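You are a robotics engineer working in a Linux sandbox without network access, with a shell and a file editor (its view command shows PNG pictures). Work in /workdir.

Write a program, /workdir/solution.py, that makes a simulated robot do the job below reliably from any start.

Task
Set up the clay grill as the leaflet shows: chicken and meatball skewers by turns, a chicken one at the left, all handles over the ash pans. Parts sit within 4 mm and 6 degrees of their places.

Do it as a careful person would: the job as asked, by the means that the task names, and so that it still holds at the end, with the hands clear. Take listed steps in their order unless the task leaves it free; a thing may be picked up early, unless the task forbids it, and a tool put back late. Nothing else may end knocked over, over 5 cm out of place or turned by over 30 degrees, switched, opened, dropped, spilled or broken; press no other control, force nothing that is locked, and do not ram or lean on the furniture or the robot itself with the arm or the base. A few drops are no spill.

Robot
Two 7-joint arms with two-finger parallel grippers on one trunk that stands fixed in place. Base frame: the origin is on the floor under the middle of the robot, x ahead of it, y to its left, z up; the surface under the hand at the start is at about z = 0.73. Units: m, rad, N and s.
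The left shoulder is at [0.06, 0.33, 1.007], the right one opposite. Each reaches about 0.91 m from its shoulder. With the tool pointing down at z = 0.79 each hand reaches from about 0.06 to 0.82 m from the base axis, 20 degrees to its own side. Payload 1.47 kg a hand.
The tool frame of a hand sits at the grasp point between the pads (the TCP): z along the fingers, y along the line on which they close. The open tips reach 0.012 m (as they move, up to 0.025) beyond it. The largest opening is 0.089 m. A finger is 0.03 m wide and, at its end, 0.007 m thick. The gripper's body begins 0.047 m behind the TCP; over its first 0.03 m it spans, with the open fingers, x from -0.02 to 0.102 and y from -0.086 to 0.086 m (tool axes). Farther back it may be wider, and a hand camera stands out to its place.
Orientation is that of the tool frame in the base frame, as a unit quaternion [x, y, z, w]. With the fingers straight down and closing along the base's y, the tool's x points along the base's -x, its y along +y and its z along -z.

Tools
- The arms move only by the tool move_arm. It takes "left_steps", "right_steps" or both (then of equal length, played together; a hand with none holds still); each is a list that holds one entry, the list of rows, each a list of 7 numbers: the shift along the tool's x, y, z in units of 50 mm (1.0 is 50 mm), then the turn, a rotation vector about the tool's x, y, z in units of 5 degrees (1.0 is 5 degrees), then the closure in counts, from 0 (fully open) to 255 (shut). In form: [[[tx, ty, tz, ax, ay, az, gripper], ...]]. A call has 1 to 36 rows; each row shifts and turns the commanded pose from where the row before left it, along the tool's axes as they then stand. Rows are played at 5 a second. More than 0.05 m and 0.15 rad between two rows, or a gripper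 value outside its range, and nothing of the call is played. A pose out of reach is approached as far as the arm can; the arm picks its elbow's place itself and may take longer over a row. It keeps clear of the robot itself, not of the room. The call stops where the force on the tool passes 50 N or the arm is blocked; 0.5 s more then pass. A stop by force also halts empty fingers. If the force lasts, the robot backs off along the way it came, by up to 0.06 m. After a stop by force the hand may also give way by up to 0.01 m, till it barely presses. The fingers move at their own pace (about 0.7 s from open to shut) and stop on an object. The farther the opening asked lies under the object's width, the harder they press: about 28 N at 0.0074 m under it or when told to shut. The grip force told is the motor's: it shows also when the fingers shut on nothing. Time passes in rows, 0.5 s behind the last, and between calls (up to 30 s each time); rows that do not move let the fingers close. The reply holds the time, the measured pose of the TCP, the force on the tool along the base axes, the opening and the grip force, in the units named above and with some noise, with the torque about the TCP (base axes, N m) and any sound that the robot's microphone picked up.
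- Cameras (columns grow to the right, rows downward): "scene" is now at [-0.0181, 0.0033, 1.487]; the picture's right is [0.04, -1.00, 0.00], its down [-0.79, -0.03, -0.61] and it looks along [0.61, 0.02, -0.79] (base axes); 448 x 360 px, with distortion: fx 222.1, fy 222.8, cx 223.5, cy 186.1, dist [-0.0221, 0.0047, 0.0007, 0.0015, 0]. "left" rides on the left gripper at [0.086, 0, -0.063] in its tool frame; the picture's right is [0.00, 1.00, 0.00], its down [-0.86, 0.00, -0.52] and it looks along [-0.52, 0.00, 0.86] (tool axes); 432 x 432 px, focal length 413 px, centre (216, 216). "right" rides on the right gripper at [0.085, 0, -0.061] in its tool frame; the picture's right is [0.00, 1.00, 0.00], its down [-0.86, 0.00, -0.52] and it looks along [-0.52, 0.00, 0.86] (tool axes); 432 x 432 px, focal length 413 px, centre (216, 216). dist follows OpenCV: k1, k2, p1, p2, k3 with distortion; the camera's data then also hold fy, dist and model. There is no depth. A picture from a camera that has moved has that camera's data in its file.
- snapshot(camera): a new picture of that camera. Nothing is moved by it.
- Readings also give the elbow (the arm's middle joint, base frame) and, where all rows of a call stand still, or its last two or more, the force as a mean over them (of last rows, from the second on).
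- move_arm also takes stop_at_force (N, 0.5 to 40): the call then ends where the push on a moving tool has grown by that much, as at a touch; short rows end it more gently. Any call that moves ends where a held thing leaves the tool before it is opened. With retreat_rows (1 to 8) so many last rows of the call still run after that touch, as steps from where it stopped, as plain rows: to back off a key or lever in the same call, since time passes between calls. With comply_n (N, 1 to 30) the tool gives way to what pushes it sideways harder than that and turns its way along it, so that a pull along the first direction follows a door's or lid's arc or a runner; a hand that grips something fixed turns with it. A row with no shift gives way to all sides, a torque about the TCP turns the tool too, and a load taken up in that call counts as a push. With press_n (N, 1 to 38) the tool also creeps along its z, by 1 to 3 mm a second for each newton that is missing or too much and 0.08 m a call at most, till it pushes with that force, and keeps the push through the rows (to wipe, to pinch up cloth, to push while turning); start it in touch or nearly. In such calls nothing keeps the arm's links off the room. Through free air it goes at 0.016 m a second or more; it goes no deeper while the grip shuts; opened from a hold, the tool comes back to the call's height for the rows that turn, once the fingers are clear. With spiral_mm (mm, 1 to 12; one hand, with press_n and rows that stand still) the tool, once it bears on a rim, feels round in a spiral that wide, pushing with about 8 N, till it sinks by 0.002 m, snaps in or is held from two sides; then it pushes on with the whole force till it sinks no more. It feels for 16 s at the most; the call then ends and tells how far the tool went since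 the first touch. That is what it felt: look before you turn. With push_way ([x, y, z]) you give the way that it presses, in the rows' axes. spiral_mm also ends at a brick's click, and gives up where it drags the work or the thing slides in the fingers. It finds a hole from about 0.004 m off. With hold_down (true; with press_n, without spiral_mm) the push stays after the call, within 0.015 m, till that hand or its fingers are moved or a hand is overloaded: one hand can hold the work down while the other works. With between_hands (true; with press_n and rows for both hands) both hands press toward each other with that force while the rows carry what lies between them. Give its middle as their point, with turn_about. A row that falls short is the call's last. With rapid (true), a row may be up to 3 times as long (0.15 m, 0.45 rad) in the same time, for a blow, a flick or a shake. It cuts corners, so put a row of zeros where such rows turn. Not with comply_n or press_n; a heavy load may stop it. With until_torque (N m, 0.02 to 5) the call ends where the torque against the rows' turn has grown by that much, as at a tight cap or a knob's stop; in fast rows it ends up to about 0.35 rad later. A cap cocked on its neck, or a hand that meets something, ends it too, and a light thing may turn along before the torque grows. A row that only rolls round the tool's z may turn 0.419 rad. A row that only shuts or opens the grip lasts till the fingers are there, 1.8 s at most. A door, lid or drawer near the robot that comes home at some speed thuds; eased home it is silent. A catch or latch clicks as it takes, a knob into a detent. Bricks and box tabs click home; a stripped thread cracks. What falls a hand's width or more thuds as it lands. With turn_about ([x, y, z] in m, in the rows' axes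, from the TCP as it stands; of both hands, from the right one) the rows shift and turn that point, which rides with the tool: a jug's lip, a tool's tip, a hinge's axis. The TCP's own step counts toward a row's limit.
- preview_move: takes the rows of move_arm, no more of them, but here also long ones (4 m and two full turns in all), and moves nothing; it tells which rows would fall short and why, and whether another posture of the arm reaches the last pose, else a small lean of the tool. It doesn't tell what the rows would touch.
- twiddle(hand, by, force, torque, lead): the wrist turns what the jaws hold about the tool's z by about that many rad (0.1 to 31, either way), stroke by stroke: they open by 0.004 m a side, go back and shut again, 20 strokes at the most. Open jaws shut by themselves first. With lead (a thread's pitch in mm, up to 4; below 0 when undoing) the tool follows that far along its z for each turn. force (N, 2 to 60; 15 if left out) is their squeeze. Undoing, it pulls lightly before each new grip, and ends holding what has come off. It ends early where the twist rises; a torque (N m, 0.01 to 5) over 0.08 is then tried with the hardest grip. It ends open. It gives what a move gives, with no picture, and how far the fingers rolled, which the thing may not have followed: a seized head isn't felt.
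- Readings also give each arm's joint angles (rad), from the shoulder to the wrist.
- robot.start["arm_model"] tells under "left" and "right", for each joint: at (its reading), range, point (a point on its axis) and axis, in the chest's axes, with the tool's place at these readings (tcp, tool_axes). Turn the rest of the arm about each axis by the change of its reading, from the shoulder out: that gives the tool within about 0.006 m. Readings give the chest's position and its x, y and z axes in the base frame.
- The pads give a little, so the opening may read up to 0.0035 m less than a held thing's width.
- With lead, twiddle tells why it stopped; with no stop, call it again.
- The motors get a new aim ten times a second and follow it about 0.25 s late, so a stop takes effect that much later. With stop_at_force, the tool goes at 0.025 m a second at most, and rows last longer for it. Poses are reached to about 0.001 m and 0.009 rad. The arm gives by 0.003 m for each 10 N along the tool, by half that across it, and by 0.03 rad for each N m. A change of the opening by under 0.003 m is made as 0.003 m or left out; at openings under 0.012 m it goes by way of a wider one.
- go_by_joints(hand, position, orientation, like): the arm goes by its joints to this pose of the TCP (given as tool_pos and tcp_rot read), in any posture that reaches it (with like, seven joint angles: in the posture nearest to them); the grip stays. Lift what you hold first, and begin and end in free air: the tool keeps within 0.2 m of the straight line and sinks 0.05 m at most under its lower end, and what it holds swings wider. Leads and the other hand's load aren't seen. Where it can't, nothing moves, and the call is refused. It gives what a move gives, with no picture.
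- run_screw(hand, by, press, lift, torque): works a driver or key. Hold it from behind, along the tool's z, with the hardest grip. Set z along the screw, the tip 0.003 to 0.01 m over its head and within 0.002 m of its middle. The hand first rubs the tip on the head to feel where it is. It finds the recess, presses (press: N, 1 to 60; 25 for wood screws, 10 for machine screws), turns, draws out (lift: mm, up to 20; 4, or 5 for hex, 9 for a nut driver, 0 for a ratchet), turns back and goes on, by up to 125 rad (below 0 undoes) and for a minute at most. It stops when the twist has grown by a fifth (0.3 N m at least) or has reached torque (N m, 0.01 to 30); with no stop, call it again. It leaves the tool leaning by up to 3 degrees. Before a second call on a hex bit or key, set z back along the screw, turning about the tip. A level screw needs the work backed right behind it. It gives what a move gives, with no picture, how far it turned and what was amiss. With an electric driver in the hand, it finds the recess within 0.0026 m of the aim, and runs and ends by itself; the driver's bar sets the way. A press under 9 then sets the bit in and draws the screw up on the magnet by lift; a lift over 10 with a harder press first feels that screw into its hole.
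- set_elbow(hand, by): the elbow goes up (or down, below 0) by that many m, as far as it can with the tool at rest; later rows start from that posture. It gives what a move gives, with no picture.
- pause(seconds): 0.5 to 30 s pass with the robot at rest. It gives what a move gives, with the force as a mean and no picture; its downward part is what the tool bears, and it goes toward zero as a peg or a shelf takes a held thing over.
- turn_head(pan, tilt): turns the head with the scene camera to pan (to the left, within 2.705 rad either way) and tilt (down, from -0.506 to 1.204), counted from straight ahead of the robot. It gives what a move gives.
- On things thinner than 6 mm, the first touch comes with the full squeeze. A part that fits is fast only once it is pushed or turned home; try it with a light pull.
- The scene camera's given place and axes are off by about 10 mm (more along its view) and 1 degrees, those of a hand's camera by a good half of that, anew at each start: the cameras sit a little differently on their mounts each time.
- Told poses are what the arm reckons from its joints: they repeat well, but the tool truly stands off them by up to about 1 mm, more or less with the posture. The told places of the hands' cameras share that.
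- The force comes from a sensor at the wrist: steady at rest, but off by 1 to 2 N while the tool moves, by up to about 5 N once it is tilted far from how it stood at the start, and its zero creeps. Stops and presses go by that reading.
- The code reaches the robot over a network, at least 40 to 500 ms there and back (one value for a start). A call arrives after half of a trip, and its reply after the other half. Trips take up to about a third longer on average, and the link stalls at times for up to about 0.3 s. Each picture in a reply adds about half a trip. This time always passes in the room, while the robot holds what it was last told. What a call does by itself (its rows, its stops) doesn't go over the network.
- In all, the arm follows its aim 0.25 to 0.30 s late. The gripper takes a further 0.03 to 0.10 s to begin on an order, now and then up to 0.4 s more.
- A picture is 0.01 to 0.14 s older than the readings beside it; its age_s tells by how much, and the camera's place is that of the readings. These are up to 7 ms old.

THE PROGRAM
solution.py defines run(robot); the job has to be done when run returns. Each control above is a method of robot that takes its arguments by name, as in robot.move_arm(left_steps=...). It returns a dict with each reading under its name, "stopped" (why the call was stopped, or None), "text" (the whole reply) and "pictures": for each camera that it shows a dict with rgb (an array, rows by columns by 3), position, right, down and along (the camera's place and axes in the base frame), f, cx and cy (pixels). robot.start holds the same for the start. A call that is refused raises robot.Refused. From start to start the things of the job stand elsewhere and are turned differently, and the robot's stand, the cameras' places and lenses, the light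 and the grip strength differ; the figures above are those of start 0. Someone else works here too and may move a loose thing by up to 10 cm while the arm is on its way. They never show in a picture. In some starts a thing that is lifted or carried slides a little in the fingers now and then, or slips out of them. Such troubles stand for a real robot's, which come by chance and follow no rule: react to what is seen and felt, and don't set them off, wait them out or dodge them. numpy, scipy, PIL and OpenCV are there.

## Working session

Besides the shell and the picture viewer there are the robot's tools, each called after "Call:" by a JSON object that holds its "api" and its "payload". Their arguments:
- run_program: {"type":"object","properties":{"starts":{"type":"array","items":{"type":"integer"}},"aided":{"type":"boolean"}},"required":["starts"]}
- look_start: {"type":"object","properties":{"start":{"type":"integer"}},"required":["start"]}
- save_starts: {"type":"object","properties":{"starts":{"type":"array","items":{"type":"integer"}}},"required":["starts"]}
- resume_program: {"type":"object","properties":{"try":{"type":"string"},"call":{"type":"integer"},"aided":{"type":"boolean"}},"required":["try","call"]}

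Start 0 reads:
time: 0.0
left_tool_pos: [0.3731, 0.1189, 1.1157]
left_tcp_rot: [-0.001, 1.0, 0.0, 0.0]
left_ft_force: [0.0, 0.0, 0.0]
left_moment: [0.0, 0.0, 0.0]
left_gripper_width: 0.0888
left_grasp_force: 0.0
left_joint angles: [0.913, -0.34, -0.255, 1.944, -0.084, 1.527, -2.466]
left_elbow: [0.04, 0.377, 1.3]
right_tool_pos: [0.4452, -0.2685, 1.0153]
right_tcp_rot: [0.0, 1.0, 0.0, 0.0]
right_ft_force: [0.0, 0.0, 0.0]
right_moment: [0.0, 0.0, 0.0]
right_gripper_width: 0.0888
right_grasp_force: 0.1
right_joint angles: [1.491, -0.721, -1.025, 2.164, -0.606, 1.435, -2.449]
right_elbow: [0.091, -0.506, 1.245]
chest position: [-0.0002, -0.0002, 1.007]
chest axes: [[1.0, 0.0004, 0.0], [-0.0004, 1.0, 0.0], [0.0, 0.0, 1.0]]
head pan, tilt: [0.04, 0.915]
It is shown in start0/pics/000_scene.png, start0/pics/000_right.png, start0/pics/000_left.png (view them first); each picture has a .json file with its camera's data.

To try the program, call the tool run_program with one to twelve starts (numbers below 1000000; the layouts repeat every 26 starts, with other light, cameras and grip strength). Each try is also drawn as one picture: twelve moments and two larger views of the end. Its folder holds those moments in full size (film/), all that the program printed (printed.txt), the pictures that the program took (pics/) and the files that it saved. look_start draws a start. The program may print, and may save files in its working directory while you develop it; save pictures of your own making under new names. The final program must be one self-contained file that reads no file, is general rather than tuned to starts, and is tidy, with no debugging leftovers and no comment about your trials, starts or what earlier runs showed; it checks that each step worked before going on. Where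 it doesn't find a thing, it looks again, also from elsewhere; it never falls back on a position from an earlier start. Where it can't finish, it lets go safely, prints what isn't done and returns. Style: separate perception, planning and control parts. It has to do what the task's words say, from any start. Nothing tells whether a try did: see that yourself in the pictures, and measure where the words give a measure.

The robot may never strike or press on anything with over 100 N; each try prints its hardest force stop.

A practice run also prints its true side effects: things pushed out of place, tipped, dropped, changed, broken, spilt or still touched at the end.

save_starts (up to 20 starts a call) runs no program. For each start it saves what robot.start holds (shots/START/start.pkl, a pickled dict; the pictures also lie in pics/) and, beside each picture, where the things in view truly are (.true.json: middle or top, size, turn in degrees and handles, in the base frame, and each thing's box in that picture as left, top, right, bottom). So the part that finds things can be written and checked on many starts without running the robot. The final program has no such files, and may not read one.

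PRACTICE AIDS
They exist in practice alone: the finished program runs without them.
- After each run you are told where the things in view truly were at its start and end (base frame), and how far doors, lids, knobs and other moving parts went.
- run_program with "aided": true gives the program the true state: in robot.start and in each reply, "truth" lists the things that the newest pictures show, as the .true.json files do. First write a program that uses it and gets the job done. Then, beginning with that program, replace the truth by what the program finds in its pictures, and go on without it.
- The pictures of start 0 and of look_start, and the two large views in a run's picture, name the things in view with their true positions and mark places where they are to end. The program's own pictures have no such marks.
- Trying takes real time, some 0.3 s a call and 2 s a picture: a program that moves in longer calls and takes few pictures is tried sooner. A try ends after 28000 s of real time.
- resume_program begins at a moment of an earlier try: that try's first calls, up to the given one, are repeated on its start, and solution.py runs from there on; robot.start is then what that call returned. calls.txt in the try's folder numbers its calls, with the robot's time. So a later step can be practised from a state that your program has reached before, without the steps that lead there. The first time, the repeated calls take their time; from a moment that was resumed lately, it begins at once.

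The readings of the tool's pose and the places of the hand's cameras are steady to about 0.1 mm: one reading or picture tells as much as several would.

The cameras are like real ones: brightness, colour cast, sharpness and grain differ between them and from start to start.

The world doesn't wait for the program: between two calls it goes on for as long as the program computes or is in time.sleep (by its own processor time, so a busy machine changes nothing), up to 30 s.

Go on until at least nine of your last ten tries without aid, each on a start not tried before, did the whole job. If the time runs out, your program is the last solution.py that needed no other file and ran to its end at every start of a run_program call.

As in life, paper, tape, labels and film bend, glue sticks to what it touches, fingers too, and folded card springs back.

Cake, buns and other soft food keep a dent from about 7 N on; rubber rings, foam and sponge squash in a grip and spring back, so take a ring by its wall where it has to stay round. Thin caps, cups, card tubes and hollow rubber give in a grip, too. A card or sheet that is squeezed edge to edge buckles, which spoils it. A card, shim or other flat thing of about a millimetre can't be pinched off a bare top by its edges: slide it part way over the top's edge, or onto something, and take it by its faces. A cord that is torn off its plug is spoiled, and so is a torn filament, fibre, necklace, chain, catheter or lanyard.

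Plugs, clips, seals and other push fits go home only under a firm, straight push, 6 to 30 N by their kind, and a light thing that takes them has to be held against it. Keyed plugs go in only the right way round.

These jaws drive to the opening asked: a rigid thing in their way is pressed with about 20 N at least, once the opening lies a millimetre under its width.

```bash
cd /workdir; ls -laR . | head -50; cat start0/pics/*.json; nproc; free -g; python3 -V
```

```text
.:
total 16
drwxr-xr-x  4 agent agent 4096 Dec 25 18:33 .
drwxr-xr-x 22 root  root  4096 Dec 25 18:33 ..
drwxr-xr-x  2 agent agent 4096 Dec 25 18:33 pics
drwxr-xr-x  3 agent agent 4096 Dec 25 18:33 start0

./pics:
total 8
drwxr-xr-x 2 agent agent 4096 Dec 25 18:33 .
drwxr-xr-x 4 agent agent 4096 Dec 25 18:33 ..

./start0:
total 12
drwxr-xr-x 3 agent agent 4096 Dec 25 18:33 .
drwxr-xr-x 4 agent agent 4096 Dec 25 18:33 ..
drwxr-xr-x 2 agent agent 4096 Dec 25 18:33 pics

./start0/pics:
total 792
drwxr-xr-x 2 agent agent   4096 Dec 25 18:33 .
drwxr-xr-x 3 agent agent   4096 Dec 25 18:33 ..
-rw-r--r-- 1 agent agent    192 Jan  1  1970 000_left.json
-rw-r--r-- 1 agent agent 231652 Jan  1  1970 000_left.png
-rw-r--r-- 1 agent agent    193 Jan  1  1970 000_right.json
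-rw-r--r-- 1 agent agent 282701 Jan  1  1970 000_right.png
-rw-r--r-- 1 agent agent    274 Jan  1  1970 000_scene.json
-rw-r--r-- 1 agent agent 266386 Jan  1  1970 000_scene.png
{"position": [0.2871, 0.1181, 1.1785], "right": [-0.0003, 1.0, 0.0017], "down": [0.856, -0.0006, 0.517], "along": [0.517, 0.0016, -0.856], "f": 412.9, "cx": 216.0, "cy": 216.0, "age_s": 0.018}{"position": [0.3613, -0.2685, 1.0757], "right": [-0.0, 1.0, 0.0012], "down": [0.8558, -0.0005, 0.5172], "along": [0.5172, 0.001, -0.8558], "f": 412.9, "cx": 216.0, "cy": 216.0, "age_s": 0.019}{"position": [-0.0181, 0.0033, 1.487], "right": [0.0406, -0.9992, 0.0], "down": [-0.7917, -0.0321, -0.61], "along": [0.6095, 0.0247, -0.7924], "f": 222.1, "cx": 223.5, "cy": 186.1, "fy": 222.8, "dist": [-0.0221, 0.0047, 0.0007, 0.0015, 0], "model": "radial", "age_s": 0.043}2
               total        used        free      shared  buff/cache   available
Mem:               3           0           3           0           0           3
Swap:              0           0           0
Python 3.13.15
```

View /workdir/start0/pics/000_scene.png

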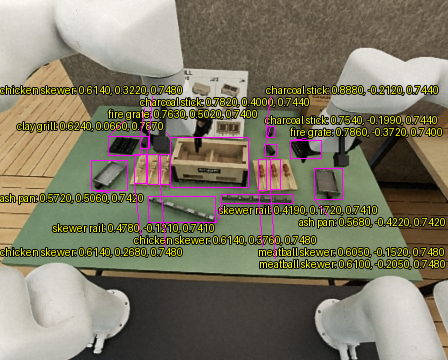

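View /workdir/start0/pics/000_right.png

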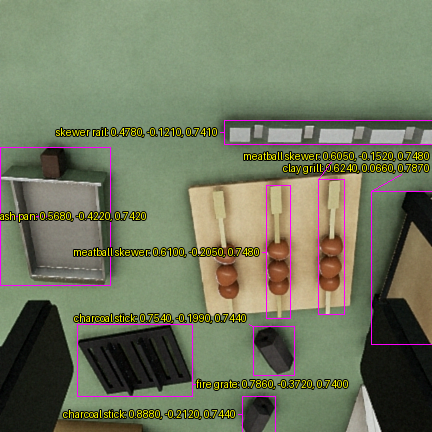

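View /workdir/start0/pics/000_left.png

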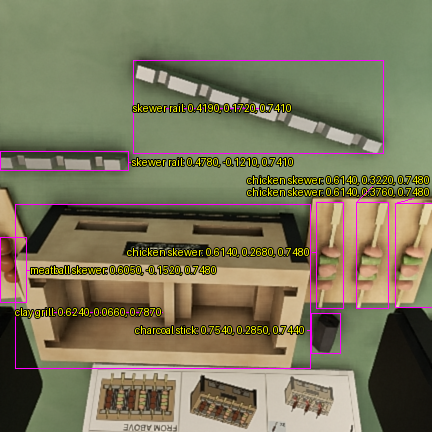

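Call:
{"api": "save_starts", "payload": {"starts": [0,1,2,3,4,5,6,7,8,9,10,11,12]}}

```text
shots/0: start.pkl, pics/000_scene.true.json, pics/000_right.true.json, pics/000_left.true.json
shots/1: start.pkl, pics/000_scene.true.json, pics/000_right.true.json, pics/000_left.true.json
shots/2: start.pkl, pics/000_scene.true.json, pics/000_right.true.json, pics/000_left.true.json
shots/3: start.pkl, pics/000_scene.true.json, pics/000_right.true.json, pics/000_left.true.json
shots/4: start.pkl, pics/000_scene.true.json, pics/000_right.true.json, pics/000_left.true.json
shots/5: start.pkl, pics/000_scene.true.json, pics/000_right.true.json, pics/000_left.true.json
shots/6: start.pkl, pics/000_scene.true.json, pics/000_right.true.json, pics/000_left.true.json
shots/7: start.pkl, pics/000_scene.true.json, pics/000_right.true.json, pics/000_left.true.json
shots/8: start.pkl, pics/000_scene.true.json, pics/000_right.true.json, pics/000_left.true.json
shots/9: start.pkl, pics/000_scene.true.json, pics/000_right.true.json, pics/000_left.true.json
shots/10: start.pkl, pics/000_scene.true.json, pics/000_right.true.json, pics/000_left.true.json
shots/11: start.pkl, pics/000_scene.true.json, pics/000_right.true.json, pics/000_left.true.json
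shots/12: start.pkl, pics/000_scene.true.json, pics/000_right.true.json, pics/000_left.true.json
```

Call:
{"api": "look_start", "payload": {"start": 1}}

```text
time: 0.0
left_tool_pos: [0.4434, 0.1329, 1.0321]
left_tcp_rot: [-0.001, 1.0, 0.0, 0.0]
left_ft_force: [0.0, 0.0, 0.0]
left_moment: [0.0, 0.0, 0.0]
left_gripper_width: 0.0888
left_grasp_force: 0.1
left_joint angles: [0.913, -0.176, -0.403, 2.026, -0.072, 1.278, -2.606]
left_elbow: [0.0741, 0.3458, 1.304]
right_tool_pos: [0.4123, -0.2109, 1.0461]
right_tcp_rot: [0.0, 1.0, -0.001, 0.001]
right_ft_force: [0.0, 0.0, 0.0]
right_moment: [0.0, 0.0, 0.0]
right_gripper_width: 0.0888
right_grasp_force: 0.1
right_joint angles: [1.386, -0.593, -0.815, 2.155, -0.426, 1.433, -2.416]
right_elbow: [0.073, -0.4691, 1.2699]
chest position: [0.0001, -0.0, 1.007]
chest axes: [[1.0, 0.0004, 0.0], [-0.0004, 1.0, 0.0], [0.0, 0.0, 1.0]]
head pan, tilt: [0.052, 0.909]
pictures: runs/002_start1/pics/000_scene.png, runs/002_start1/pics/000_right.png, runs/002_start1/pics/000_left.png
```

```bash
cd /workdir; ls shots/0/pics; cat shots/0/pics/000_scene.true.json; echo; python3 -c "
import pickle
d=pickle.load(open('shots/0/start.pkl','rb'))
for k,v in d.items():
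    if k=='pictures':
        for c,p in v.items(): print(c,{a:(b if a!='rgb' else b.shape) for a,b in p.items()})
    else: print(k,':',v)
"; pip list 2>/dev/null
```

```text
000_left.json
000_left.png
000_left.true.json
000_right.json
000_right.png
000_right.true.json
000_scene.json
000_scene.png
000_scene.true.json
{"time_s": 0.0, "things": [{"name": "clay grill", "centre": [0.624, 0.066, 0.787], "size": [0.302, 0.152, 0.115], "yaw": -92.0, "tilt": 0, "foot_top_z": [0.73, 0.845], "box": [170, 137, 248, 187]}, {"name": "ash pan", "centre": [0.572, 0.506, 0.742], "size": [0.09, 0.151, 0.025], "yaw": -111.0, "tilt": 0, "foot_top_z": [0.73, 0.755], "box": [91, 160, 127, 190]}, {"name": "fire grate", "centre": [0.763, 0.502, 0.74], "size": [0.119, 0.103, 0.02], "yaw": -96.0, "tilt": 0, "foot_top_z": [0.73, 0.75], "box": [108, 136, 140, 155]}, {"name": "charcoal stick", "centre": [0.754, 0.285, 0.744], "size": [0.033, 0.052, 0.029], "yaw": -94.0, "tilt": 0, "foot_top_z": [0.73, 0.759]}, {"name": "charcoal stick", "centre": [0.782, 0.4, 0.744], "size": [0.033, 0.052, 0.029], "yaw": -93.0, "tilt": 0, "foot_top_z": [0.73, 0.759], "box": [140, 136, 149, 148]}, {"name": "skewer rail", "centre": [0.419, 0.172, 0.741], "size": [0.28, 0.012, 0.022], "yaw": -107.0, "tilt": 0, "foot_top_z": [0.73, 0.752], "box": [148, 196, 215, 222]}, {"name": "ash pan", "centre": [0.568, -0.422, 0.742], "size": [0.09, 0.151, 0.025], "yaw": -95.0, "tilt": 0, "foot_top_z": [0.73, 0.755], "box": [314, 168, 342, 199]}, {"name": "fire grate", "centre": [0.786, -0.372, 0.74], "size": [0.119, 0.103, 0.02], "yaw": -77.0, "tilt": 0, "foot_top_z": [0.73, 0.75], "box": [290, 140, 321, 158]}, {"name": "charcoal stick", "centre": [0.754, -0.199, 0.744], "size": [0.033, 0.052, 0.029], "yaw": -63.0, "tilt": 0, "foot_top_z":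 [0.73, 0.759], "box": [265, 144, 276, 156]}, {"name": "charcoal stick", "centre": [0.888, -0.212, 0.744], "size": [0.033, 0.052, 0.029], "yaw": -105.0, "tilt": 0, "foot_top_z": [0.73, 0.759], "box": [266, 126, 274, 137]}, {"name": "skewer rail", "centre": [0.478, -0.121, 0.741], "size": [0.28, 0.012, 0.022], "yaw": -91.0, "tilt": 0, "foot_top_z": [0.73, 0.752], "box": [221, 194, 292, 203]}, {"name": "chicken skewer", "centre": [0.614, 0.376, 0.748], "size": [0.024, 0.168, 0.02], "yaw": -90.0, "tilt": 0, "foot_top_z": [0.738, 0.758], "box": [134, 154, 146, 183]}, {"name": "meatball skewer", "centre": [0.605, -0.152, 0.748], "size": [0.024, 0.168, 0.02], "yaw": -85.0, "tilt": 0, "foot_top_z": [0.738, 0.758], "box": [258, 159, 266, 190]}, {"name": "chicken skewer", "centre": [0.614, 0.322, 0.748], "size": [0.024, 0.168, 0.02], "yaw": -90.0, "tilt": 0, "foot_top_z": [0.738, 0.758], "box": [147, 154, 158, 184]}, {"name": "meatball skewer", "centre": [0.61, -0.205, 0.748], "size": [0.024, 0.168, 0.02], "yaw": -85.0, "tilt": 0, "foot_top_z": [0.738, 0.758], "box": [270, 159, 280, 189]}, {"name": "chicken skewer", "centre": [0.614, 0.268, 0.748], "size": [0.024, 0.168, 0.02], "yaw": -90.0, "tilt": 0, "foot_top_z": [0.738, 0.758], "box": [160, 154, 170, 184]}]}
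stopped : None
text : time: 0.0
left_tool_pos: [0.3731, 0.1189, 1.1157]
left_tcp_rot: [-0.001, 1.0, 0.0, 0.0]
left_ft_force: [0.0, 0.0, 0.0]
left_moment: [0.0, 0.0, 0.0]
left_gripper_width: 0.0888
left_grasp_force: 0.0
left_joint angles: [0.913, -0.34, -0.255, 1.944, -0.084, 1.527, -2.466]
left_elbow: [0.04, 0.377, 1.3]
right_tool_pos: [0.4452, -0.2685, 1.0153]
right_tcp_rot: [0.0, 1.0, 0.0, 0.0]
right_ft_force: [0.0, 0.0, 0.0]
right_moment: [0.0, 0.0, 0.0]
right_gripper_width: 0.0888
right_grasp_force: 0.1
right_joint angles: [1.491, -0.721, -1.025, 2.164, -0.606, 1.435, -2.449]
right_elbow: [0.091, -0.506, 1.245]
chest position: [-0.0002, -0.0002, 1.007]
chest axes: [[1.0, 0.0004, 0.0], [-0.0004, 1.0, 0.0], [0.0, 0.0, 1.0]]
head pan, tilt: [0.04, 0.915]
time : 0.0
left_tool_pos : [0.3731, 0.1189, 1.1157]
left_tcp_rot : [-0.001, 1.0, 0.0, 0.0]
left_ft_force : [0.0, 0.0, 0.0]
left_moment : [0.0, 0.0, 0.0]
left_gripper_width : 0.0888
left_grasp_force : 0.0
left_joint angles : [0.913, -0.34, -0.255, 1.944, -0.084, 1.527, -2.466]
left_elbow : [0.04, 0.377, 1.3]
right_tool_pos : [0.4452, -0.2685, 1.0153]
right_tcp_rot : [0.0, 1.0, 0.0, 0.0]
right_ft_force : [0.0, 0.0, 0.0]
right_moment : [0.0, 0.0, 0.0]
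right_gripper_width : 0.0888
right_grasp_force : 0.1
right_joint angles : [1.491, -0.721, -1.025, 2.164, -0.606, 1.435, -2.449]
right_elbow : [0.091, -0.506, 1.245]
chest position : [-0.0002, -0.0002, 1.007]
chest axes : [[1.0, 0.0004, 0.0], [-0.0004, 1.0, 0.0], [0.0, 0.0, 1.0]]
head pan, tilt : [0.04, 0.915]
scene {'position': array([-0.0181,  0.0033,  1.487 ]), 'right': array([ 0.0406, -0.9992,  0.    ]), 'down': array([-0.7917, -0.0321, -0.61  ]), 'along': array([ 0.6095,  0.0247, -0.7924]), 'f': 222.1, 'cx': 223.5, 'cy': 186.1, 'fy': 222.8, 'dist': array([-0.0221,  0.0047,  0.0007,  0.0015,  0.    ]), 'model': 'radial', 'age_s': 0.043, 'rgb': (360, 448, 3)}
right {'position': array([ 0.3613, -0.2685,  1.0757]), 'right': array([-0.    ,  1.    ,  0.0012]), 'down': array([ 8.558e-01, -5.000e-04,  5.172e-01]), 'along': array([ 0.5172,  0.001 , -0.8558]), 'f': 412.9, 'cx': 216.0, 'cy': 216.0, 'age_s': 0.019, 'rgb': (432, 432, 3)}
left {'position': array([0.2871, 0.1181, 1.1785]), 'right': array([-3.0e-04,  1.0e+00,  1.7e-03]), 'down': array([ 8.56e-01, -6.00e-04,  5.17e-01]), 'along': array([ 0.517 ,  0.0016, -0.856 ]), 'f': 412.9, 'cx': 216.0, 'cy': 216.0, 'age_s': 0.018, 'rgb': (432, 432, 3)}
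arm_model : {'left': {'at': [0.91298, -0.33964, -0.25499, 1.9443, -0.0843, 1.52681, -2.46528], 'range': [[-3.05433, 3.05433], [-2.02458, 2.05949], [-3.05433, 3.05433], [-0.05236, 3.15905], [-3.05433, 3.05433], [-1.65806, 3.10669], [-3.05433, 3.05433]], 'point': [[0.06, 0.33, 0.0], [0.06, 0.33, 0.0], [0.0003, 0.4072, 0.2763], [0.0401, 0.3774, 0.2932], [0.3138, 0.1664, 0.3553], [0.3138, 0.1664, 0.3553], [0.3731, 0.1189, 0.2584]], 'axis': [[0.0, 0.0, -1.0], [0.7913, 0.6114, 0.0], [0.2037, -0.2636, -0.9429], [0.6204, 0.7798, -0.084], [-0.7795, 0.6249, 0.0438], [0.6255, 0.7802, 0.0002], [-0.0003, 0.0, 1.0]], 'slides': [False, False, False, False, False, False, False], 'tcp': [0.3731, 0.1189, 0.1086], 'tool_axes': [[-1.0, -0.0005, -0.0003], [-0.0005, 1.0, 0.0], [0.0003, 0.0, -1.0]]}, 'right': {'at': [1.49034, -0.72012, -1.02398, 2.16386, -0.60528, 1.43449, -2.448], 'range': [[-3.05433, 3.05433], [-2.02458, 2.05949], [-3.05433, 3.05433], [-0.05236, 3.15905], [-3.05433, 3.05433], [-1.65806, 3.10669], [-3.05433, 3.05433]], 'point': [[0.06, -0.33, 0.0], [0.06, -0.33, 0.0], [0.0445, -0.5226, 0.2203], [0.0908, -0.5058, 0.2383], [0.3865, -0.3171, 0.2549], [0.3865, -0.3171, 0.2549], [0.445, -0.2685, 0.1579]], 'axis': [[0.0, 0.0, 1.0], [-0.9968, 0.0804, 0.0], [-0.053, -0.6573, 0.7517], [-0.4667, 0.6818, 0.5633], [0.7617, 0.6336, -0.1358], [-0.6395, 0.7688, -0.0005], [0.0004, -0.0003, -1.0]], 'slides': [False, False, False, False, False, False, False], 'tcp': [0.445, -0.2686, 0.0081], 'tool_axes': [[-1.0, -0.0002, -0.0004], [-0.0002, 1.0, -0.0003], [0.0004, -0.0003, -1.0]]}}
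```

View /workdir/runs/002_start1/pics/000_scene.png

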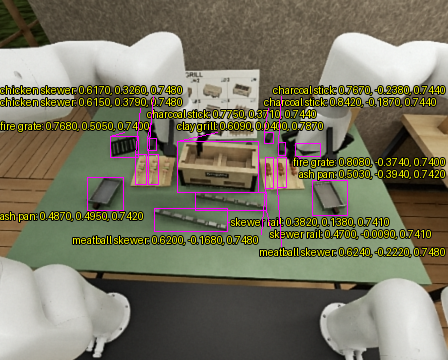

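```bash
cd /workdir; mkdir -p tmp; python3 -c "
import json,glob,cv2,numpy as np
for s in range(13):
    print('---',s)
    seen={}
    for c in ['scene','left','right']:
        for t in json.load(open(f'shots/{s}/pics/000_{c}.true.json'))['things']:
            seen[(t['name'],tuple(t['centre']))]=t
    for k in sorted(seen): print('  ',k[0],k[1],seen[k]['yaw'],seen[k]['size'] if s<2 or k[0]=='clay grill' else '', [x for x in seen[k] if x not in ('name','centre','size','yaw','tilt','foot_top_z','box')] or '')
ims=[cv2.imread(f'shots/{s}/pics/000_scene.png')[40:280] for s in range(12)]
cv2.imwrite('tmp/a.png',np.vstack([np.hstack(ims[i:i+3]) for i in range(0,12,3)]))
"
```

```text
--- 0
   ash pan (0.568, -0.422, 0.742) -95.0 [0.09, 0.151, 0.025] 
   ash pan (0.572, 0.506, 0.742) -111.0 [0.09, 0.151, 0.025] 
   charcoal stick (0.754, -0.199, 0.744) -63.0 [0.033, 0.052, 0.029] 
   charcoal stick (0.754, 0.285, 0.744) -94.0 [0.033, 0.052, 0.029] 
   charcoal stick (0.782, 0.4, 0.744) -93.0 [0.033, 0.052, 0.029] 
   charcoal stick (0.888, -0.212, 0.744) -105.0 [0.033, 0.052, 0.029] 
   chicken skewer (0.614, 0.268, 0.748) -90.0 [0.024, 0.168, 0.02] 
   chicken skewer (0.614, 0.322, 0.748) -90.0 [0.024, 0.168, 0.02] 
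   chicken skewer (0.614, 0.376, 0.748) -90.0 [0.024, 0.168, 0.02] 
   clay grill (0.624, 0.066, 0.787) -92.0 [0.302, 0.152, 0.115] 
   fire grate (0.763, 0.502, 0.74) -96.0 [0.119, 0.103, 0.02] 
   fire grate (0.786, -0.372, 0.74) -77.0 [0.119, 0.103, 0.02] 
   meatball skewer (0.605, -0.152, 0.748) -85.0 [0.024, 0.168, 0.02] 
   meatball skewer (0.61, -0.205, 0.748) -85.0 [0.024, 0.168, 0.02] 
   skewer rail (0.419, 0.172, 0.741) -107.0 [0.28, 0.012, 0.022] 
   skewer rail (0.478, -0.121, 0.741) -91.0 [0.28, 0.012, 0.022] 
--- 1
   ash pan (0.487, 0.495, 0.742) -99.0 [0.09, 0.151, 0.025] 
   ash pan (0.503, -0.394, 0.742) -80.0 [0.09, 0.151, 0.025] 
   charcoal stick (0.765, -0.084, 0.744) -104.0 [0.033, 0.052, 0.029] 
   charcoal stick (0.767, -0.238, 0.744) -95.0 [0.033, 0.052, 0.029] 
   charcoal stick (0.77, 0.313, 0.744) -99.0 [0.033, 0.052, 0.029] 
   charcoal stick (0.775, 0.371, 0.744) -84.0 [0.033, 0.052, 0.029] 
   charcoal stick (0.842, -0.187, 0.744) -113.0 [0.033, 0.052, 0.029] 
   chicken skewer (0.615, 0.379, 0.748) -87.0 [0.024, 0.168, 0.02] 
   chicken skewer (0.617, 0.326, 0.748) -87.0 [0.024, 0.168, 0.02] 
   clay grill (0.609, 0.04, 0.787) -94.0 [0.302, 0.152, 0.115] 
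   fire grate (0.768, 0.505, 0.74) -67.0 [0.119, 0.103, 0.02] 
   fire grate (0.808, -0.374, 0.74) -68.0 [0.119, 0.103, 0.02] 
   meatball skewer (0.62, -0.168, 0.748) -86.0 [0.024, 0.168, 0.02] 
   meatball skewer (0.624, -0.222, 0.748) -86.0 [0.024, 0.168, 0.02] 
   skewer rail (0.382, 0.138, 0.741) -102.0 [0.28, 0.012, 0.022] 
   skewer rail (0.47, -0.009, 0.741) -99.0 [0.28, 0.012, 0.022] 
--- 2
   ash pan (0.477, 0.508, 0.742) -67.0  
   ash pan (0.561, -0.425, 0.742) -103.0  
   charcoal stick (0.756, -0.207, 0.744) -85.0  
   charcoal stick (0.757, 0.25, 0.744) -86.0  
   charcoal stick (0.76, 0.303, 0.744) -90.0  
   charcoal stick (0.765, -0.147, 0.744) -94.0  
   charcoal stick (0.797, 0.372, 0.744) -78.0  
   charcoal stick (0.848, -0.231, 0.744) -98.0  
   chicken skewer (0.6, 0.315, 0.748) -93.0  
   chicken skewer (0.602, 0.369, 0.748) -93.0  
   clay grill (0.638, 0.052, 0.787) -86.0 [0.302, 0.152, 0.115] 
   fire grate (0.747, -0.401, 0.74) -98.0  
   fire grate (0.828, 0.503, 0.74) -94.0  
   meatball skewer (0.609, -0.168, 0.748) -83.0  
   skewer rail (0.41, 0.109, 0.741) -82.0  
   skewer rail (0.482, -0.16, 0.741) -85.0  
--- 3
   ash pan (0.595, -0.424, 0.742) -83.0  
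   ash pan (0.622, 0.51, 0.742) -125.0  
   charcoal stick (0.738, 0.289, 0.744) -94.0  
   charcoal stick (0.756, -0.318, 0.744) -63.0  
   charcoal stick (0.756, -0.073, 0.744) -117.0  
   charcoal stick (0.756, 0.382, 0.744) -106.0  
   charcoal stick (0.76, -0.176, 0.744) -100.0  
   charcoal stick (0.761, 0.23, 0.744) -97.0  
   chicken skewer (0.605, 0.322, 0.748) -94.0  
   chicken skewer (0.608, 0.376, 0.748) -94.0  
   clay grill (0.622, 0.061, 0.787) -88.0 [0.302, 0.152, 0.115] 
   fire grate (0.883, 0.414, 0.74) -72.0  
   fire grate (0.892, -0.255, 0.74) -70.0  
   meatball skewer (0.607, -0.163, 0.748) -93.0  
   skewer rail (0.417, 0.188, 0.741) -94.0  
   skewer rail (0.432, -0.123, 0.741) -70.0  
--- 4
   ash pan (0.521, -0.419, 0.742) -79.0  
   ash pan (0.703, 0.496, 0.742) -106.0  
   charcoal stick (0.743, 0.389, 0.744) -82.0  
   charcoal stick (0.76, -0.266, 0.744) -90.0  
   charcoal stick (0.765, -0.104, 0.744) -91.0  
   charcoal stick (0.766, 0.307, 0.744) -99.0  
   charcoal stick (0.772, -0.212, 0.744) -89.0  
   charcoal stick (0.801, 0.245, 0.744) -97.0  
   chicken skewer (0.614, 0.322, 0.748) -90.0  
   chicken skewer (0.614, 0.376, 0.748) -90.0  
   clay grill (0.622, 0.066, 0.787) -96.0 [0.302, 0.152, 0.115] 
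   fire grate (0.823, -0.366, 0.74) -87.0  
   fire grate (0.901, 0.396, 0.74) -92.0  
   meatball skewer (0.631, -0.171, 0.748) -89.0  
   skewer rail (0.385, 0.078, 0.741) -116.0  
   skewer rail (0.493, -0.062, 0.741) -97.0  
--- 5
   ash pan (0.476, -0.379, 0.742) -103.0  
   ash pan (0.649, 0.499, 0.742) -88.0  
   charcoal stick (0.728, -0.085, 0.744) -96.0  
   charcoal stick (0.754, -0.248, 0.744) -69.0  
   charcoal stick (0.765, -0.179, 0.744) -58.0  
   charcoal stick (0.767, 0.274, 0.744) -60.0  
   charcoal stick (0.847, 0.286, 0.744) -62.0  
   chicken skewer (0.617, 0.375, 0.748) -88.0  
   chicken skewer (0.62, 0.321, 0.748) -88.0  
   clay grill (0.6, 0.062, 0.787) -89.0 [0.302, 0.152, 0.115] 
   fire grate (0.769, -0.417, 0.74) -89.0  
   fire grate (0.825, 0.478, 0.74) -101.0  
   meatball skewer (0.612, -0.152, 0.748) -88.0  
   meatball skewer (0.614, -0.206, 0.748) -88.0  
   skewer rail (0.402, -0.083, 0.741) -75.0  
   skewer rail (0.428, 0.215, 0.741) -69.0  
--- 6
   ash pan (0.506, -0.406, 0.742) -67.0  
   ash pan (0.571, 0.519, 0.742) -57.0  
   charcoal stick (0.761, 0.296, 0.744) -86.0  
   charcoal stick (0.761, 0.378, 0.744) -88.0  
   charcoal stick (0.767, 0.24, 0.744) -85.0  
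   charcoal stick (0.777, -0.289, 0.744) -98.0  
   charcoal stick (0.825, -0.166, 0.744) -118.0  
   charcoal stick (0.846, -0.102, 0.744) -93.0  
   chicken skewer (0.617, 0.373, 0.748) -86.0  
   chicken skewer (0.621, 0.319, 0.748) -86.0  
   clay grill (0.65, 0.05, 0.787) -90.0 [0.302, 0.152, 0.115] 
   fire grate (0.749, -0.43, 0.74) -83.0  
   fire grate (0.78, 0.519, 0.74) -61.0  
   meatball skewer (0.627, -0.166, 0.748) -95.0  
   skewer rail (0.396, 0.089, 0.741) -68.0  
   skewer rail (0.479, -0.15, 0.741) -91.0  
--- 7
   ash pan (0.467, -0.38, 0.742) -105.0  
   ash pan (0.543, 0.523, 0.742) -89.0  
   charcoal stick (0.751, 0.244, 0.744) -89.0  
   charcoal stick (0.753, 0.396, 0.744) -94.0  
   charcoal stick (0.764, 0.313, 0.744) -83.0  
   charcoal stick (0.775, -0.129, 0.744) -105.0  
   charcoal stick (0.84, -0.242, 0.744) -115.0  
   charcoal stick (0.862, -0.159, 0.744) -127.0  
   chicken skewer (0.6, 0.307, 0.748) -93.0  
   chicken skewer (0.603, 0.361, 0.748) -93.0  
   clay grill (0.652, 0.048, 0.787) -89.0 [0.302, 0.152, 0.115] 
   fire grate (0.743, 0.493, 0.74) -85.0  
   fire grate (0.808, -0.392, 0.74) -93.0  
   meatball skewer (0.617, -0.159, 0.748) -89.0  
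   skewer rail (0.414, 0.161, 0.741) -110.0  
   skewer rail (0.459, -0.148, 0.741) -90.0  
--- 8
   ash pan (0.553, -0.403, 0.742) -123.0  
   ash pan (0.579, 0.513, 0.742) -60.0  
   charcoal stick (0.744, 0.288, 0.744) -95.0  
   charcoal stick (0.767, -0.268, 0.744) -91.0  
   charcoal stick (0.8, -0.212, 0.744) -103.0  
   charcoal stick (0.8, -0.03, 0.744) -63.0  
   charcoal stick (0.835, 0.234, 0.744) -70.0  
   chicken skewer (0.601, 0.331, 0.748) -92.0  
   chicken skewer (0.603, 0.385, 0.748) -92.0  
   clay grill (0.604, 0.059, 0.787) -85.0 [0.302, 0.152, 0.115] 
   fire grate (0.764, -0.386, 0.74) -80.0  
   fire grate (0.869, 0.425, 0.74) -73.0  
   meatball skewer (0.627, -0.209, 0.748) -90.0  
   meatball skewer (0.627, -0.155, 0.748) -90.0  
   skewer rail (0.386, 0.098, 0.741) -71.0  
   skewer rail (0.47, -0.129, 0.741) -90.0  
--- 9
   ash pan (0.544, 0.514, 0.742) -69.0  
   ash pan (0.576, -0.417, 0.742) -91.0  
   charcoal stick (0.744, -0.235, 0.744) -75.0  
   charcoal stick (0.752, 0.294, 0.744) -89.0  
   charcoal stick (0.76, 0.225, 0.744) -84.0  
   charcoal stick (0.762, 0.357, 0.744) -95.0  
   charcoal stick (0.794, -0.103, 0.744) -87.0  
   charcoal stick (0.824, -0.2, 0.744) -122.0  
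   chicken skewer (0.611, 0.311, 0.748) -92.0  
   chicken skewer (0.612, 0.365, 0.748) -92.0  
   clay grill (0.612, 0.045, 0.787) -81.0 [0.302, 0.152, 0.115] 
   fire grate (0.779, 0.495, 0.74) -119.0  
   fire grate (0.811, -0.386, 0.74) -97.0  
   meatball skewer (0.6, -0.173, 0.748) -85.0  
   skewer rail (0.416, 0.165, 0.741) -100.0  
   skewer rail (0.464, -0.137, 0.741) -95.0  
--- 10
   ash pan (0.539, -0.413, 0.742) -116.0  
   ash pan (0.656, 0.522, 0.742) -84.0  
   charcoal stick (0.756, 0.306, 0.744) -98.0  
   charcoal stick (0.769, 0.362, 0.744) -98.0  
   charcoal stick (0.77, -0.266, 0.744) -104.0  
   charcoal stick (0.798, -0.141, 0.744) -60.0  
   charcoal stick (0.896, -0.122, 0.744) -92.0  
   chicken skewer (0.61, 0.384, 0.748) -86.0  
   chicken skewer (0.614, 0.33, 0.748) -86.0  
   clay grill (0.63, 0.051, 0.787) -90.0 [0.302, 0.152, 0.115] 
   fire grate (0.81, -0.408, 0.74) -68.0  
   fire grate (0.826, 0.465, 0.74) -83.0  
   meatball skewer (0.631, -0.232, 0.748) -91.0  
   meatball skewer (0.632, -0.178, 0.748) -91.0  
   skewer rail (0.402, 0.168, 0.741) -78.0  
   skewer rail (0.523, -0.095, 0.741) -91.0  
--- 11
   ash pan (0.546, -0.408, 0.742) -77.0  
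   ash pan (0.57, 0.519, 0.742) -60.0  
   charcoal stick (0.748, -0.277, 0.744) -111.0  
   charcoal stick (0.749, -0.149, 0.744) -95.0  
   charcoal stick (0.76, 0.24, 0.744) -90.0  
   charcoal stick (0.766, 0.309, 0.744) -86.0  
   charcoal stick (0.769, -0.211, 0.744) -94.0  
   charcoal stick (0.771, 0.379, 0.744) -107.0  
   chicken skewer (0.612, 0.322, 0.748) -97.0  
   chicken skewer (0.618, 0.376, 0.748) -97.0  
   clay grill (0.649, 0.05, 0.787) -85.0 [0.302, 0.152, 0.115] 
   fire grate (0.782, 0.506, 0.74) -64.0  
   fire grate (0.895, -0.266, 0.74) -61.0  
   meatball skewer (0.61, -0.161, 0.748) -93.0  
   skewer rail (0.435, 0.112, 0.741) -80.0  
   skewer rail (0.49, -0.11, 0.741) -90.0  
--- 12
   ash pan (0.611, -0.407, 0.742) -76.0  
   ash pan (0.623, 0.523, 0.742) -112.0  
   charcoal stick (0.749, -0.29, 0.744) -64.0  
   charcoal stick (0.756, -0.095, 0.744) -124.0  
   charcoal stick (0.763, 0.369, 0.744) -87.0  
   charcoal stick (0.764, 0.234, 0.744) -107.0  
   charcoal stick (0.764, 0.313, 0.744) -78.0  
   charcoal stick (0.864, -0.157, 0.744) -108.0  
   chicken skewer (0.623, 0.368, 0.748) -88.0  
   chicken skewer (0.625, 0.314, 0.748) -88.0  
   clay grill (0.616, 0.04, 0.787) -92.0 [0.302, 0.152, 0.115] 
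   fire grate (0.871, -0.297, 0.74) -91.0  
   fire grate (0.874, 0.438, 0.74) -71.0  
   meatball skewer (0.603, -0.17, 0.748) -86.0  
   skewer rail (0.422, 0.143, 0.741) -105.0  
   skewer rail (0.49, -0.11, 0.741) -90.0  
```

View /workdir/tmp/a.png

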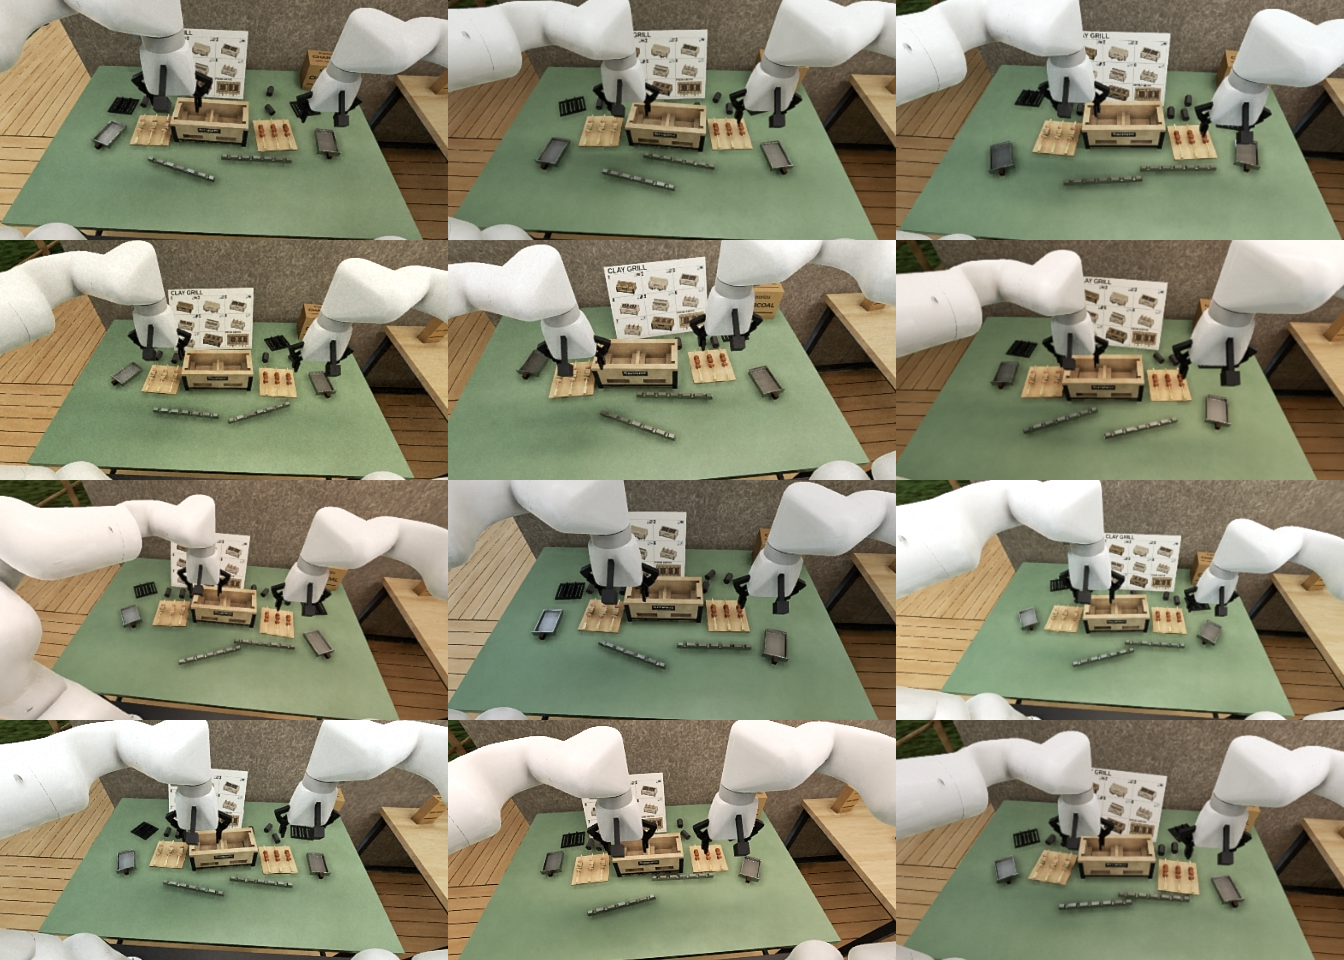

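```bash
cd /workdir; mkdir -p dev; cat > dev/probe_base.py <<'EOF'
import numpy as np, os, sys, time
from scipy.spatial.transform import Rotation as Rot

DOWN = Rot.from_quat([0, 1, 0, 0]).as_matrix()
def Rz(a): return Rot.from_euler('z', a, degrees=True).as_matrix()
def Ry(a): return Rot.from_euler('y', a, degrees=True).as_matrix()
def Rx(a): return Rot.from_euler('x', a, degrees=True).as_matrix()

class Arm:
    def __init__(s, robot, side, st):
        s.robot, s.side, s.st = robot, side, st
        s.grip = 0
    @property
    def p(s): return np.array(s.st['r'][s.side + '_tool_pos'])
    @property
    def R(s): return Rot.from_quat(s.st['r'][s.side + '_tcp_rot']).as_matrix()
    def rows(s, p, R, step=0.045, turn=0.13, grip=None):
        p0, R0 = s.p, s.R
        rv = Rot.from_matrix(R0.T @ R).as_rotvec()
        n = int(max(1, np.ceil(np.linalg.norm(np.array(p) - p0) / step), np.ceil(np.linalg.norm(rv) / turn)))
        out = []
        Rc = R0
        if grip is not None: s.grip = grip
        for i in range(n):
            d = Rc.T @ (np.array(p) - p0) / n
            out.append([*(d / 0.05), *(np.degrees(rv / n) / 5), s.grip])
            Rc = Rc @ Rot.from_rotvec(rv / n).as_matrix()
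        return [[float(x) for x in r] for r in out]
    def go(s, p, R=None, step=0.045, grip=None, **kw):
        rows = s.rows(p, s.R if R is None else R, step=step, grip=grip)
        for i in range(0, len(rows), 36):
            s.st['r'] = s.robot.move_arm(**{s.side + '_steps': [rows[i:i + 36]]}, **kw)
        r = s.st['r']
        print(s.side, 'go', np.round(p, 4), '->', s.p, r['stopped'], 't', r['time'], list(r.get('pictures', {})), r[s.side+'_joint angles'])
        return r
    def snap(s):
        r = s.robot.snapshot(camera=s.side)
        return r
    def campose(s, cam, R):
        return np.array(cam) - R @ np.array([0.086, 0, -0.063])
EOF
cat dev/probe_base.py > solution.py; cat >> solution.py <<'EOF'

def run(robot):
    print(os.getcwd(), os.listdir('.'), sys.version)
    print([a for a in dir(robot) if not a.startswith('_')])
    st = {'r': robot.start}
    L, Rr = Arm(robot, 'left', st), Arm(robot, 'right', st)
    r = Rr.go([0.45, -0.40, 1.02], DOWN)
    print(r['text'])
    R = Ry(-35) @ DOWN
    L.go([0.55, 0.08, 1.0], R)
    r = L.snap(); print(r['text'], r.keys())
    L.go([0.66, 0.08, 0.95], R)
    L.snap()
    L.go([0.72, 0.08, 0.93], R)
    L.snap()
EOF
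```

```text
(no output)
```

Call:
{"api": "run_program", "payload": {"starts": [0], "aided": true}}

```text
start 0: the program ran to its end; ended at 8 s after 7 calls; force stops 0; side effects: none; picture: runs/003_start0/film.png
truly, at the start (base frame, m): clay grill middle [0.624, 0.066, 0.787], turned -92.0 degrees; ash pan middle [0.572, 0.506, 0.742], turned -111.0 degrees; fire grate middle [0.763, 0.502, 0.74], turned -96.0 degrees; charcoal stick middle [0.754, 0.285, 0.744], turned -94.0 degrees; charcoal stick middle [0.782, 0.4, 0.744], turned -93.0 degrees; skewer rail middle [0.419, 0.172, 0.741], turned -107.0 degrees; ash pan middle [0.568, -0.422, 0.742], turned -95.0 degrees; fire grate middle [0.786, -0.372, 0.74], turned -77.0 degrees; charcoal stick middle [0.754, -0.199, 0.744], turned -63.0 degrees; charcoal stick middle [0.888, -0.212, 0.744], turned -105.0 degrees; skewer rail middle [0.478, -0.121, 0.741], turned -91.0 degrees; chicken skewer middle [0.614, 0.376, 0.748], turned -90.0 degrees; meatball skewer middle [0.605, -0.152, 0.748], turned -85.0 degrees; chicken skewer middle [0.614, 0.322, 0.748], turned -90.0 degrees; meatball skewer middle [0.61, -0.205, 0.748], turned -85.0 degrees; chicken skewer middle [0.614, 0.268, 0.748], turned -90.0 degrees
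truly, at the end (base frame, m): clay grill middle [0.624, 0.066, 0.787], turned -92.0 degrees; ash pan middle [0.572, 0.506, 0.742], turned -111.0 degrees; fire grate middle [0.763, 0.502, 0.74], turned -96.0 degrees; charcoal stick middle [0.754, 0.285, 0.744], turned -94.0 degrees; charcoal stick middle [0.782, 0.4, 0.744], turned -93.0 degrees; skewer rail middle [0.419, 0.172, 0.741], turned -107.0 degrees; ash pan middle [0.568, -0.422, 0.742], turned -95.0 degrees; fire grate middle [0.786, -0.372, 0.74], turned -77.0 degrees; charcoal stick middle [0.754, -0.199, 0.744], turned -63.0 degrees; charcoal stick middle [0.888, -0.212, 0.744], turned -105.0 degrees; skewer rail middle [0.478, -0.121, 0.741], turned -91.0 degrees; chicken skewer middle [0.614, 0.376, 0.748], turned -90.0 degrees; meatball skewer middle [0.605, -0.152, 0.748], turned -85.0 degrees; chicken skewer middle [0.614, 0.322, 0.748], turned -90.0 degrees; meatball skewer middle [0.61, -0.205, 0.748], turned -85.0 degrees; chicken skewer middle [0.614, 0.268, 0.748], turned -90.0 degrees
/workdir/runs/003_start0 ['.link', 'solution.py', 'printed.txt', 'pics'] 3.13.15 (main, Aug  5 2026, 12:25:43) [GCC 15.3.0]
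['Refused', 'start']
right go [ 0.45 -0.4   1.02] -> [ 0.45   -0.3993  1.0199] None t 2.0 [] [1.307, -0.857, -1.066, 2.115, -0.724, 1.543, -2.683]
time: 2.0
left_tool_pos: [0.3731, 0.1189, 1.1156]
left_tcp_rot: [-0.001, 1.0, 0.0, 0.0]
left_ft_force: [-0.4, 0.1, -0.2]
left_moment: [-0.01, -0.07, 0.0]
left_gripper_width: 0.0888
left_grasp_force: 0.0
left_joint angles: [0.913, -0.34, -0.255, 1.944, -0.084, 1.527, -2.464]
left_elbow: [0.0401, 0.378, 1.3]
right_tool_pos: [0.45, -0.3993, 1.0199]
right_tcp_rot: [0.0, 1.0, 0.0, 0.0]
right_ft_force: [-0.1, 0.2, 0.0]
right_moment: [-0.01, -0.02, 0.01]
right_gripper_width: 0.0888
right_grasp_force: 0.1
right_joint angles: [1.307, -0.857, -1.066, 2.115, -0.724, 1.543, -2.683]
right_elbow: [0.051, -0.54, 1.218]
right joints allow a turn about the tool's z of: [6.283, -0.698]
chest position: [-0.0002, -0.0002, 1.007]
chest axes: [[1.0, 0.0, 0.0], [0.0, 1.0, 0.0], [0.0, 0.0, 1.0]]
head pan, tilt: [0.04, 0.915]
left go [0.55 0.08 1.  ] -> [0.5504 0.079  1.0011] None t 3.7 [] [0.773, -0.051, -0.232, 2.197, -0.632, 0.545, -2.135]
taken dict_keys(['stopped', 'text', 'taken', 'truth', 'pictures'])
left go [0.66 0.08 0.95] -> [0.66   0.0798 0.9498] None t 6.0 [] [0.644, 0.321, -0.239, 1.915, -0.468, 0.389, -2.314]
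left go [0.72 0.08 0.93] -> [0.7192 0.0803 0.9297] None t 7.5 [] [0.571, 0.517, -0.213, 1.693, -0.34, 0.394, -2.445]
```

```bash
cd /workdir; ls -la runs/003_start0 runs/003_start0/*/; cat runs/003_start0/calls.txt; python3 -c "
import cv2,glob,numpy as np
fs=sorted(glob.glob('runs/003_start0/pics/*left.png'))
print(fs)
ims=[cv2.resize(cv2.imread(f)[::-1,::-1],None,fx=2,fy=2,interpolation=cv2.INTER_CUBIC) for f in fs[-3:]]
for i,m in enumerate(ims): cv2.imwrite(f'tmp/a{i}.png',m)
"
```

```text
runs/003_start0:
total 892
drwxr-xr-x 4 agent agent   4096 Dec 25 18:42 .
drwxr-xr-x 4 agent agent   4096 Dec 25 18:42 ..
-rw-r--r-- 1 agent agent    119 Jan  1  1970 calls.txt
drwxr-xr-x 2 agent agent   4096 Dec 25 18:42 film
-rw-r--r-- 1 agent agent 883793 Jan  1  1970 film.png
drwxr-xr-x 2 agent agent   4096 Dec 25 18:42 pics
-rw-r--r-- 1 agent agent   1505 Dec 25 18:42 printed.txt
-rw-r--r-- 1 agent agent   2274 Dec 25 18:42 solution.py

runs/003_start0/film/:
total 2708
drwxr-xr-x 2 agent agent   4096 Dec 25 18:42 .
drwxr-xr-x 4 agent agent   4096 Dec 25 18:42 ..
-rw-r--r-- 1 agent agent 238387 Jan  1  1970 00_0s.png
-rw-r--r-- 1 agent agent 238387 Jan  1  1970 01_0s.png
-rw-r--r-- 1 agent agent 238387 Jan  1  1970 02_0s.png
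-rw-r--r-- 1 agent agent 215490 Jan  1  1970 03_6s.png
-rw-r--r-- 1 agent agent 215490 Jan  1  1970 04_6s.png
-rw-r--r-- 1 agent agent 215490 Jan  1  1970 05_6s.png
-rw-r--r-- 1 agent agent 215490 Jan  1  1970 06_6s.png
-rw-r--r-- 1 agent agent 215490 Jan  1  1970 07_6s.png
-rw-r--r-- 1 agent agent 215490 Jan  1  1970 08_6s.png
-rw-r--r-- 1 agent agent 242565 Jan  1  1970 09_8s.png
-rw-r--r-- 1 agent agent 242565 Jan  1  1970 10_8s.png
-rw-r--r-- 1 agent agent 242565 Jan  1  1970 11_8s.png

runs/003_start0/pics/:
total 1488
drwxr-xr-x 2 agent agent   4096 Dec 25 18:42 .
drwxr-xr-x 4 agent agent   4096 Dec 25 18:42 ..
-rw-r--r-- 1 agent agent    192 Jan  1  1970 000_left.json
-rw-r--r-- 1 agent agent 226896 Jan  1  1970 000_left.png
-rw-r--r-- 1 agent agent    193 Jan  1  1970 000_right.json
-rw-r--r-- 1 agent agent 284111 Jan  1  1970 000_right.png
-rw-r--r-- 1 agent agent    274 Jan  1  1970 000_scene.json
-rw-r--r-- 1 agent agent 250637 Jan  1  1970 000_scene.png
-rw-r--r-- 1 agent agent    195 Jan  1  1970 003_left.json
-rw-r--r-- 1 agent agent 241504 Jan  1  1970 003_left.png
-rw-r--r-- 1 agent agent    195 Jan  1  1970 006_left.json
-rw-r--r-- 1 agent agent 235945 Jan  1  1970 006_left.png
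-rw-r--r-- 1 agent agent    193 Jan  1  1970 008_left.json
-rw-r--r-- 1 agent agent 241622 Jan  1  1970 008_left.png
1 2.0 s move_arm
2 3.7 s move_arm
3 3.9 s snapshot
4 6.0 s move_arm
5 6.2 s snapshot
6 7.5 s move_arm
7 7.7 s snapshot
['runs/003_start0/pics/000_left.png', 'runs/003_start0/pics/003_left.png', 'runs/003_start0/pics/006_left.png', 'runs/003_start0/pics/008_left.png']
```

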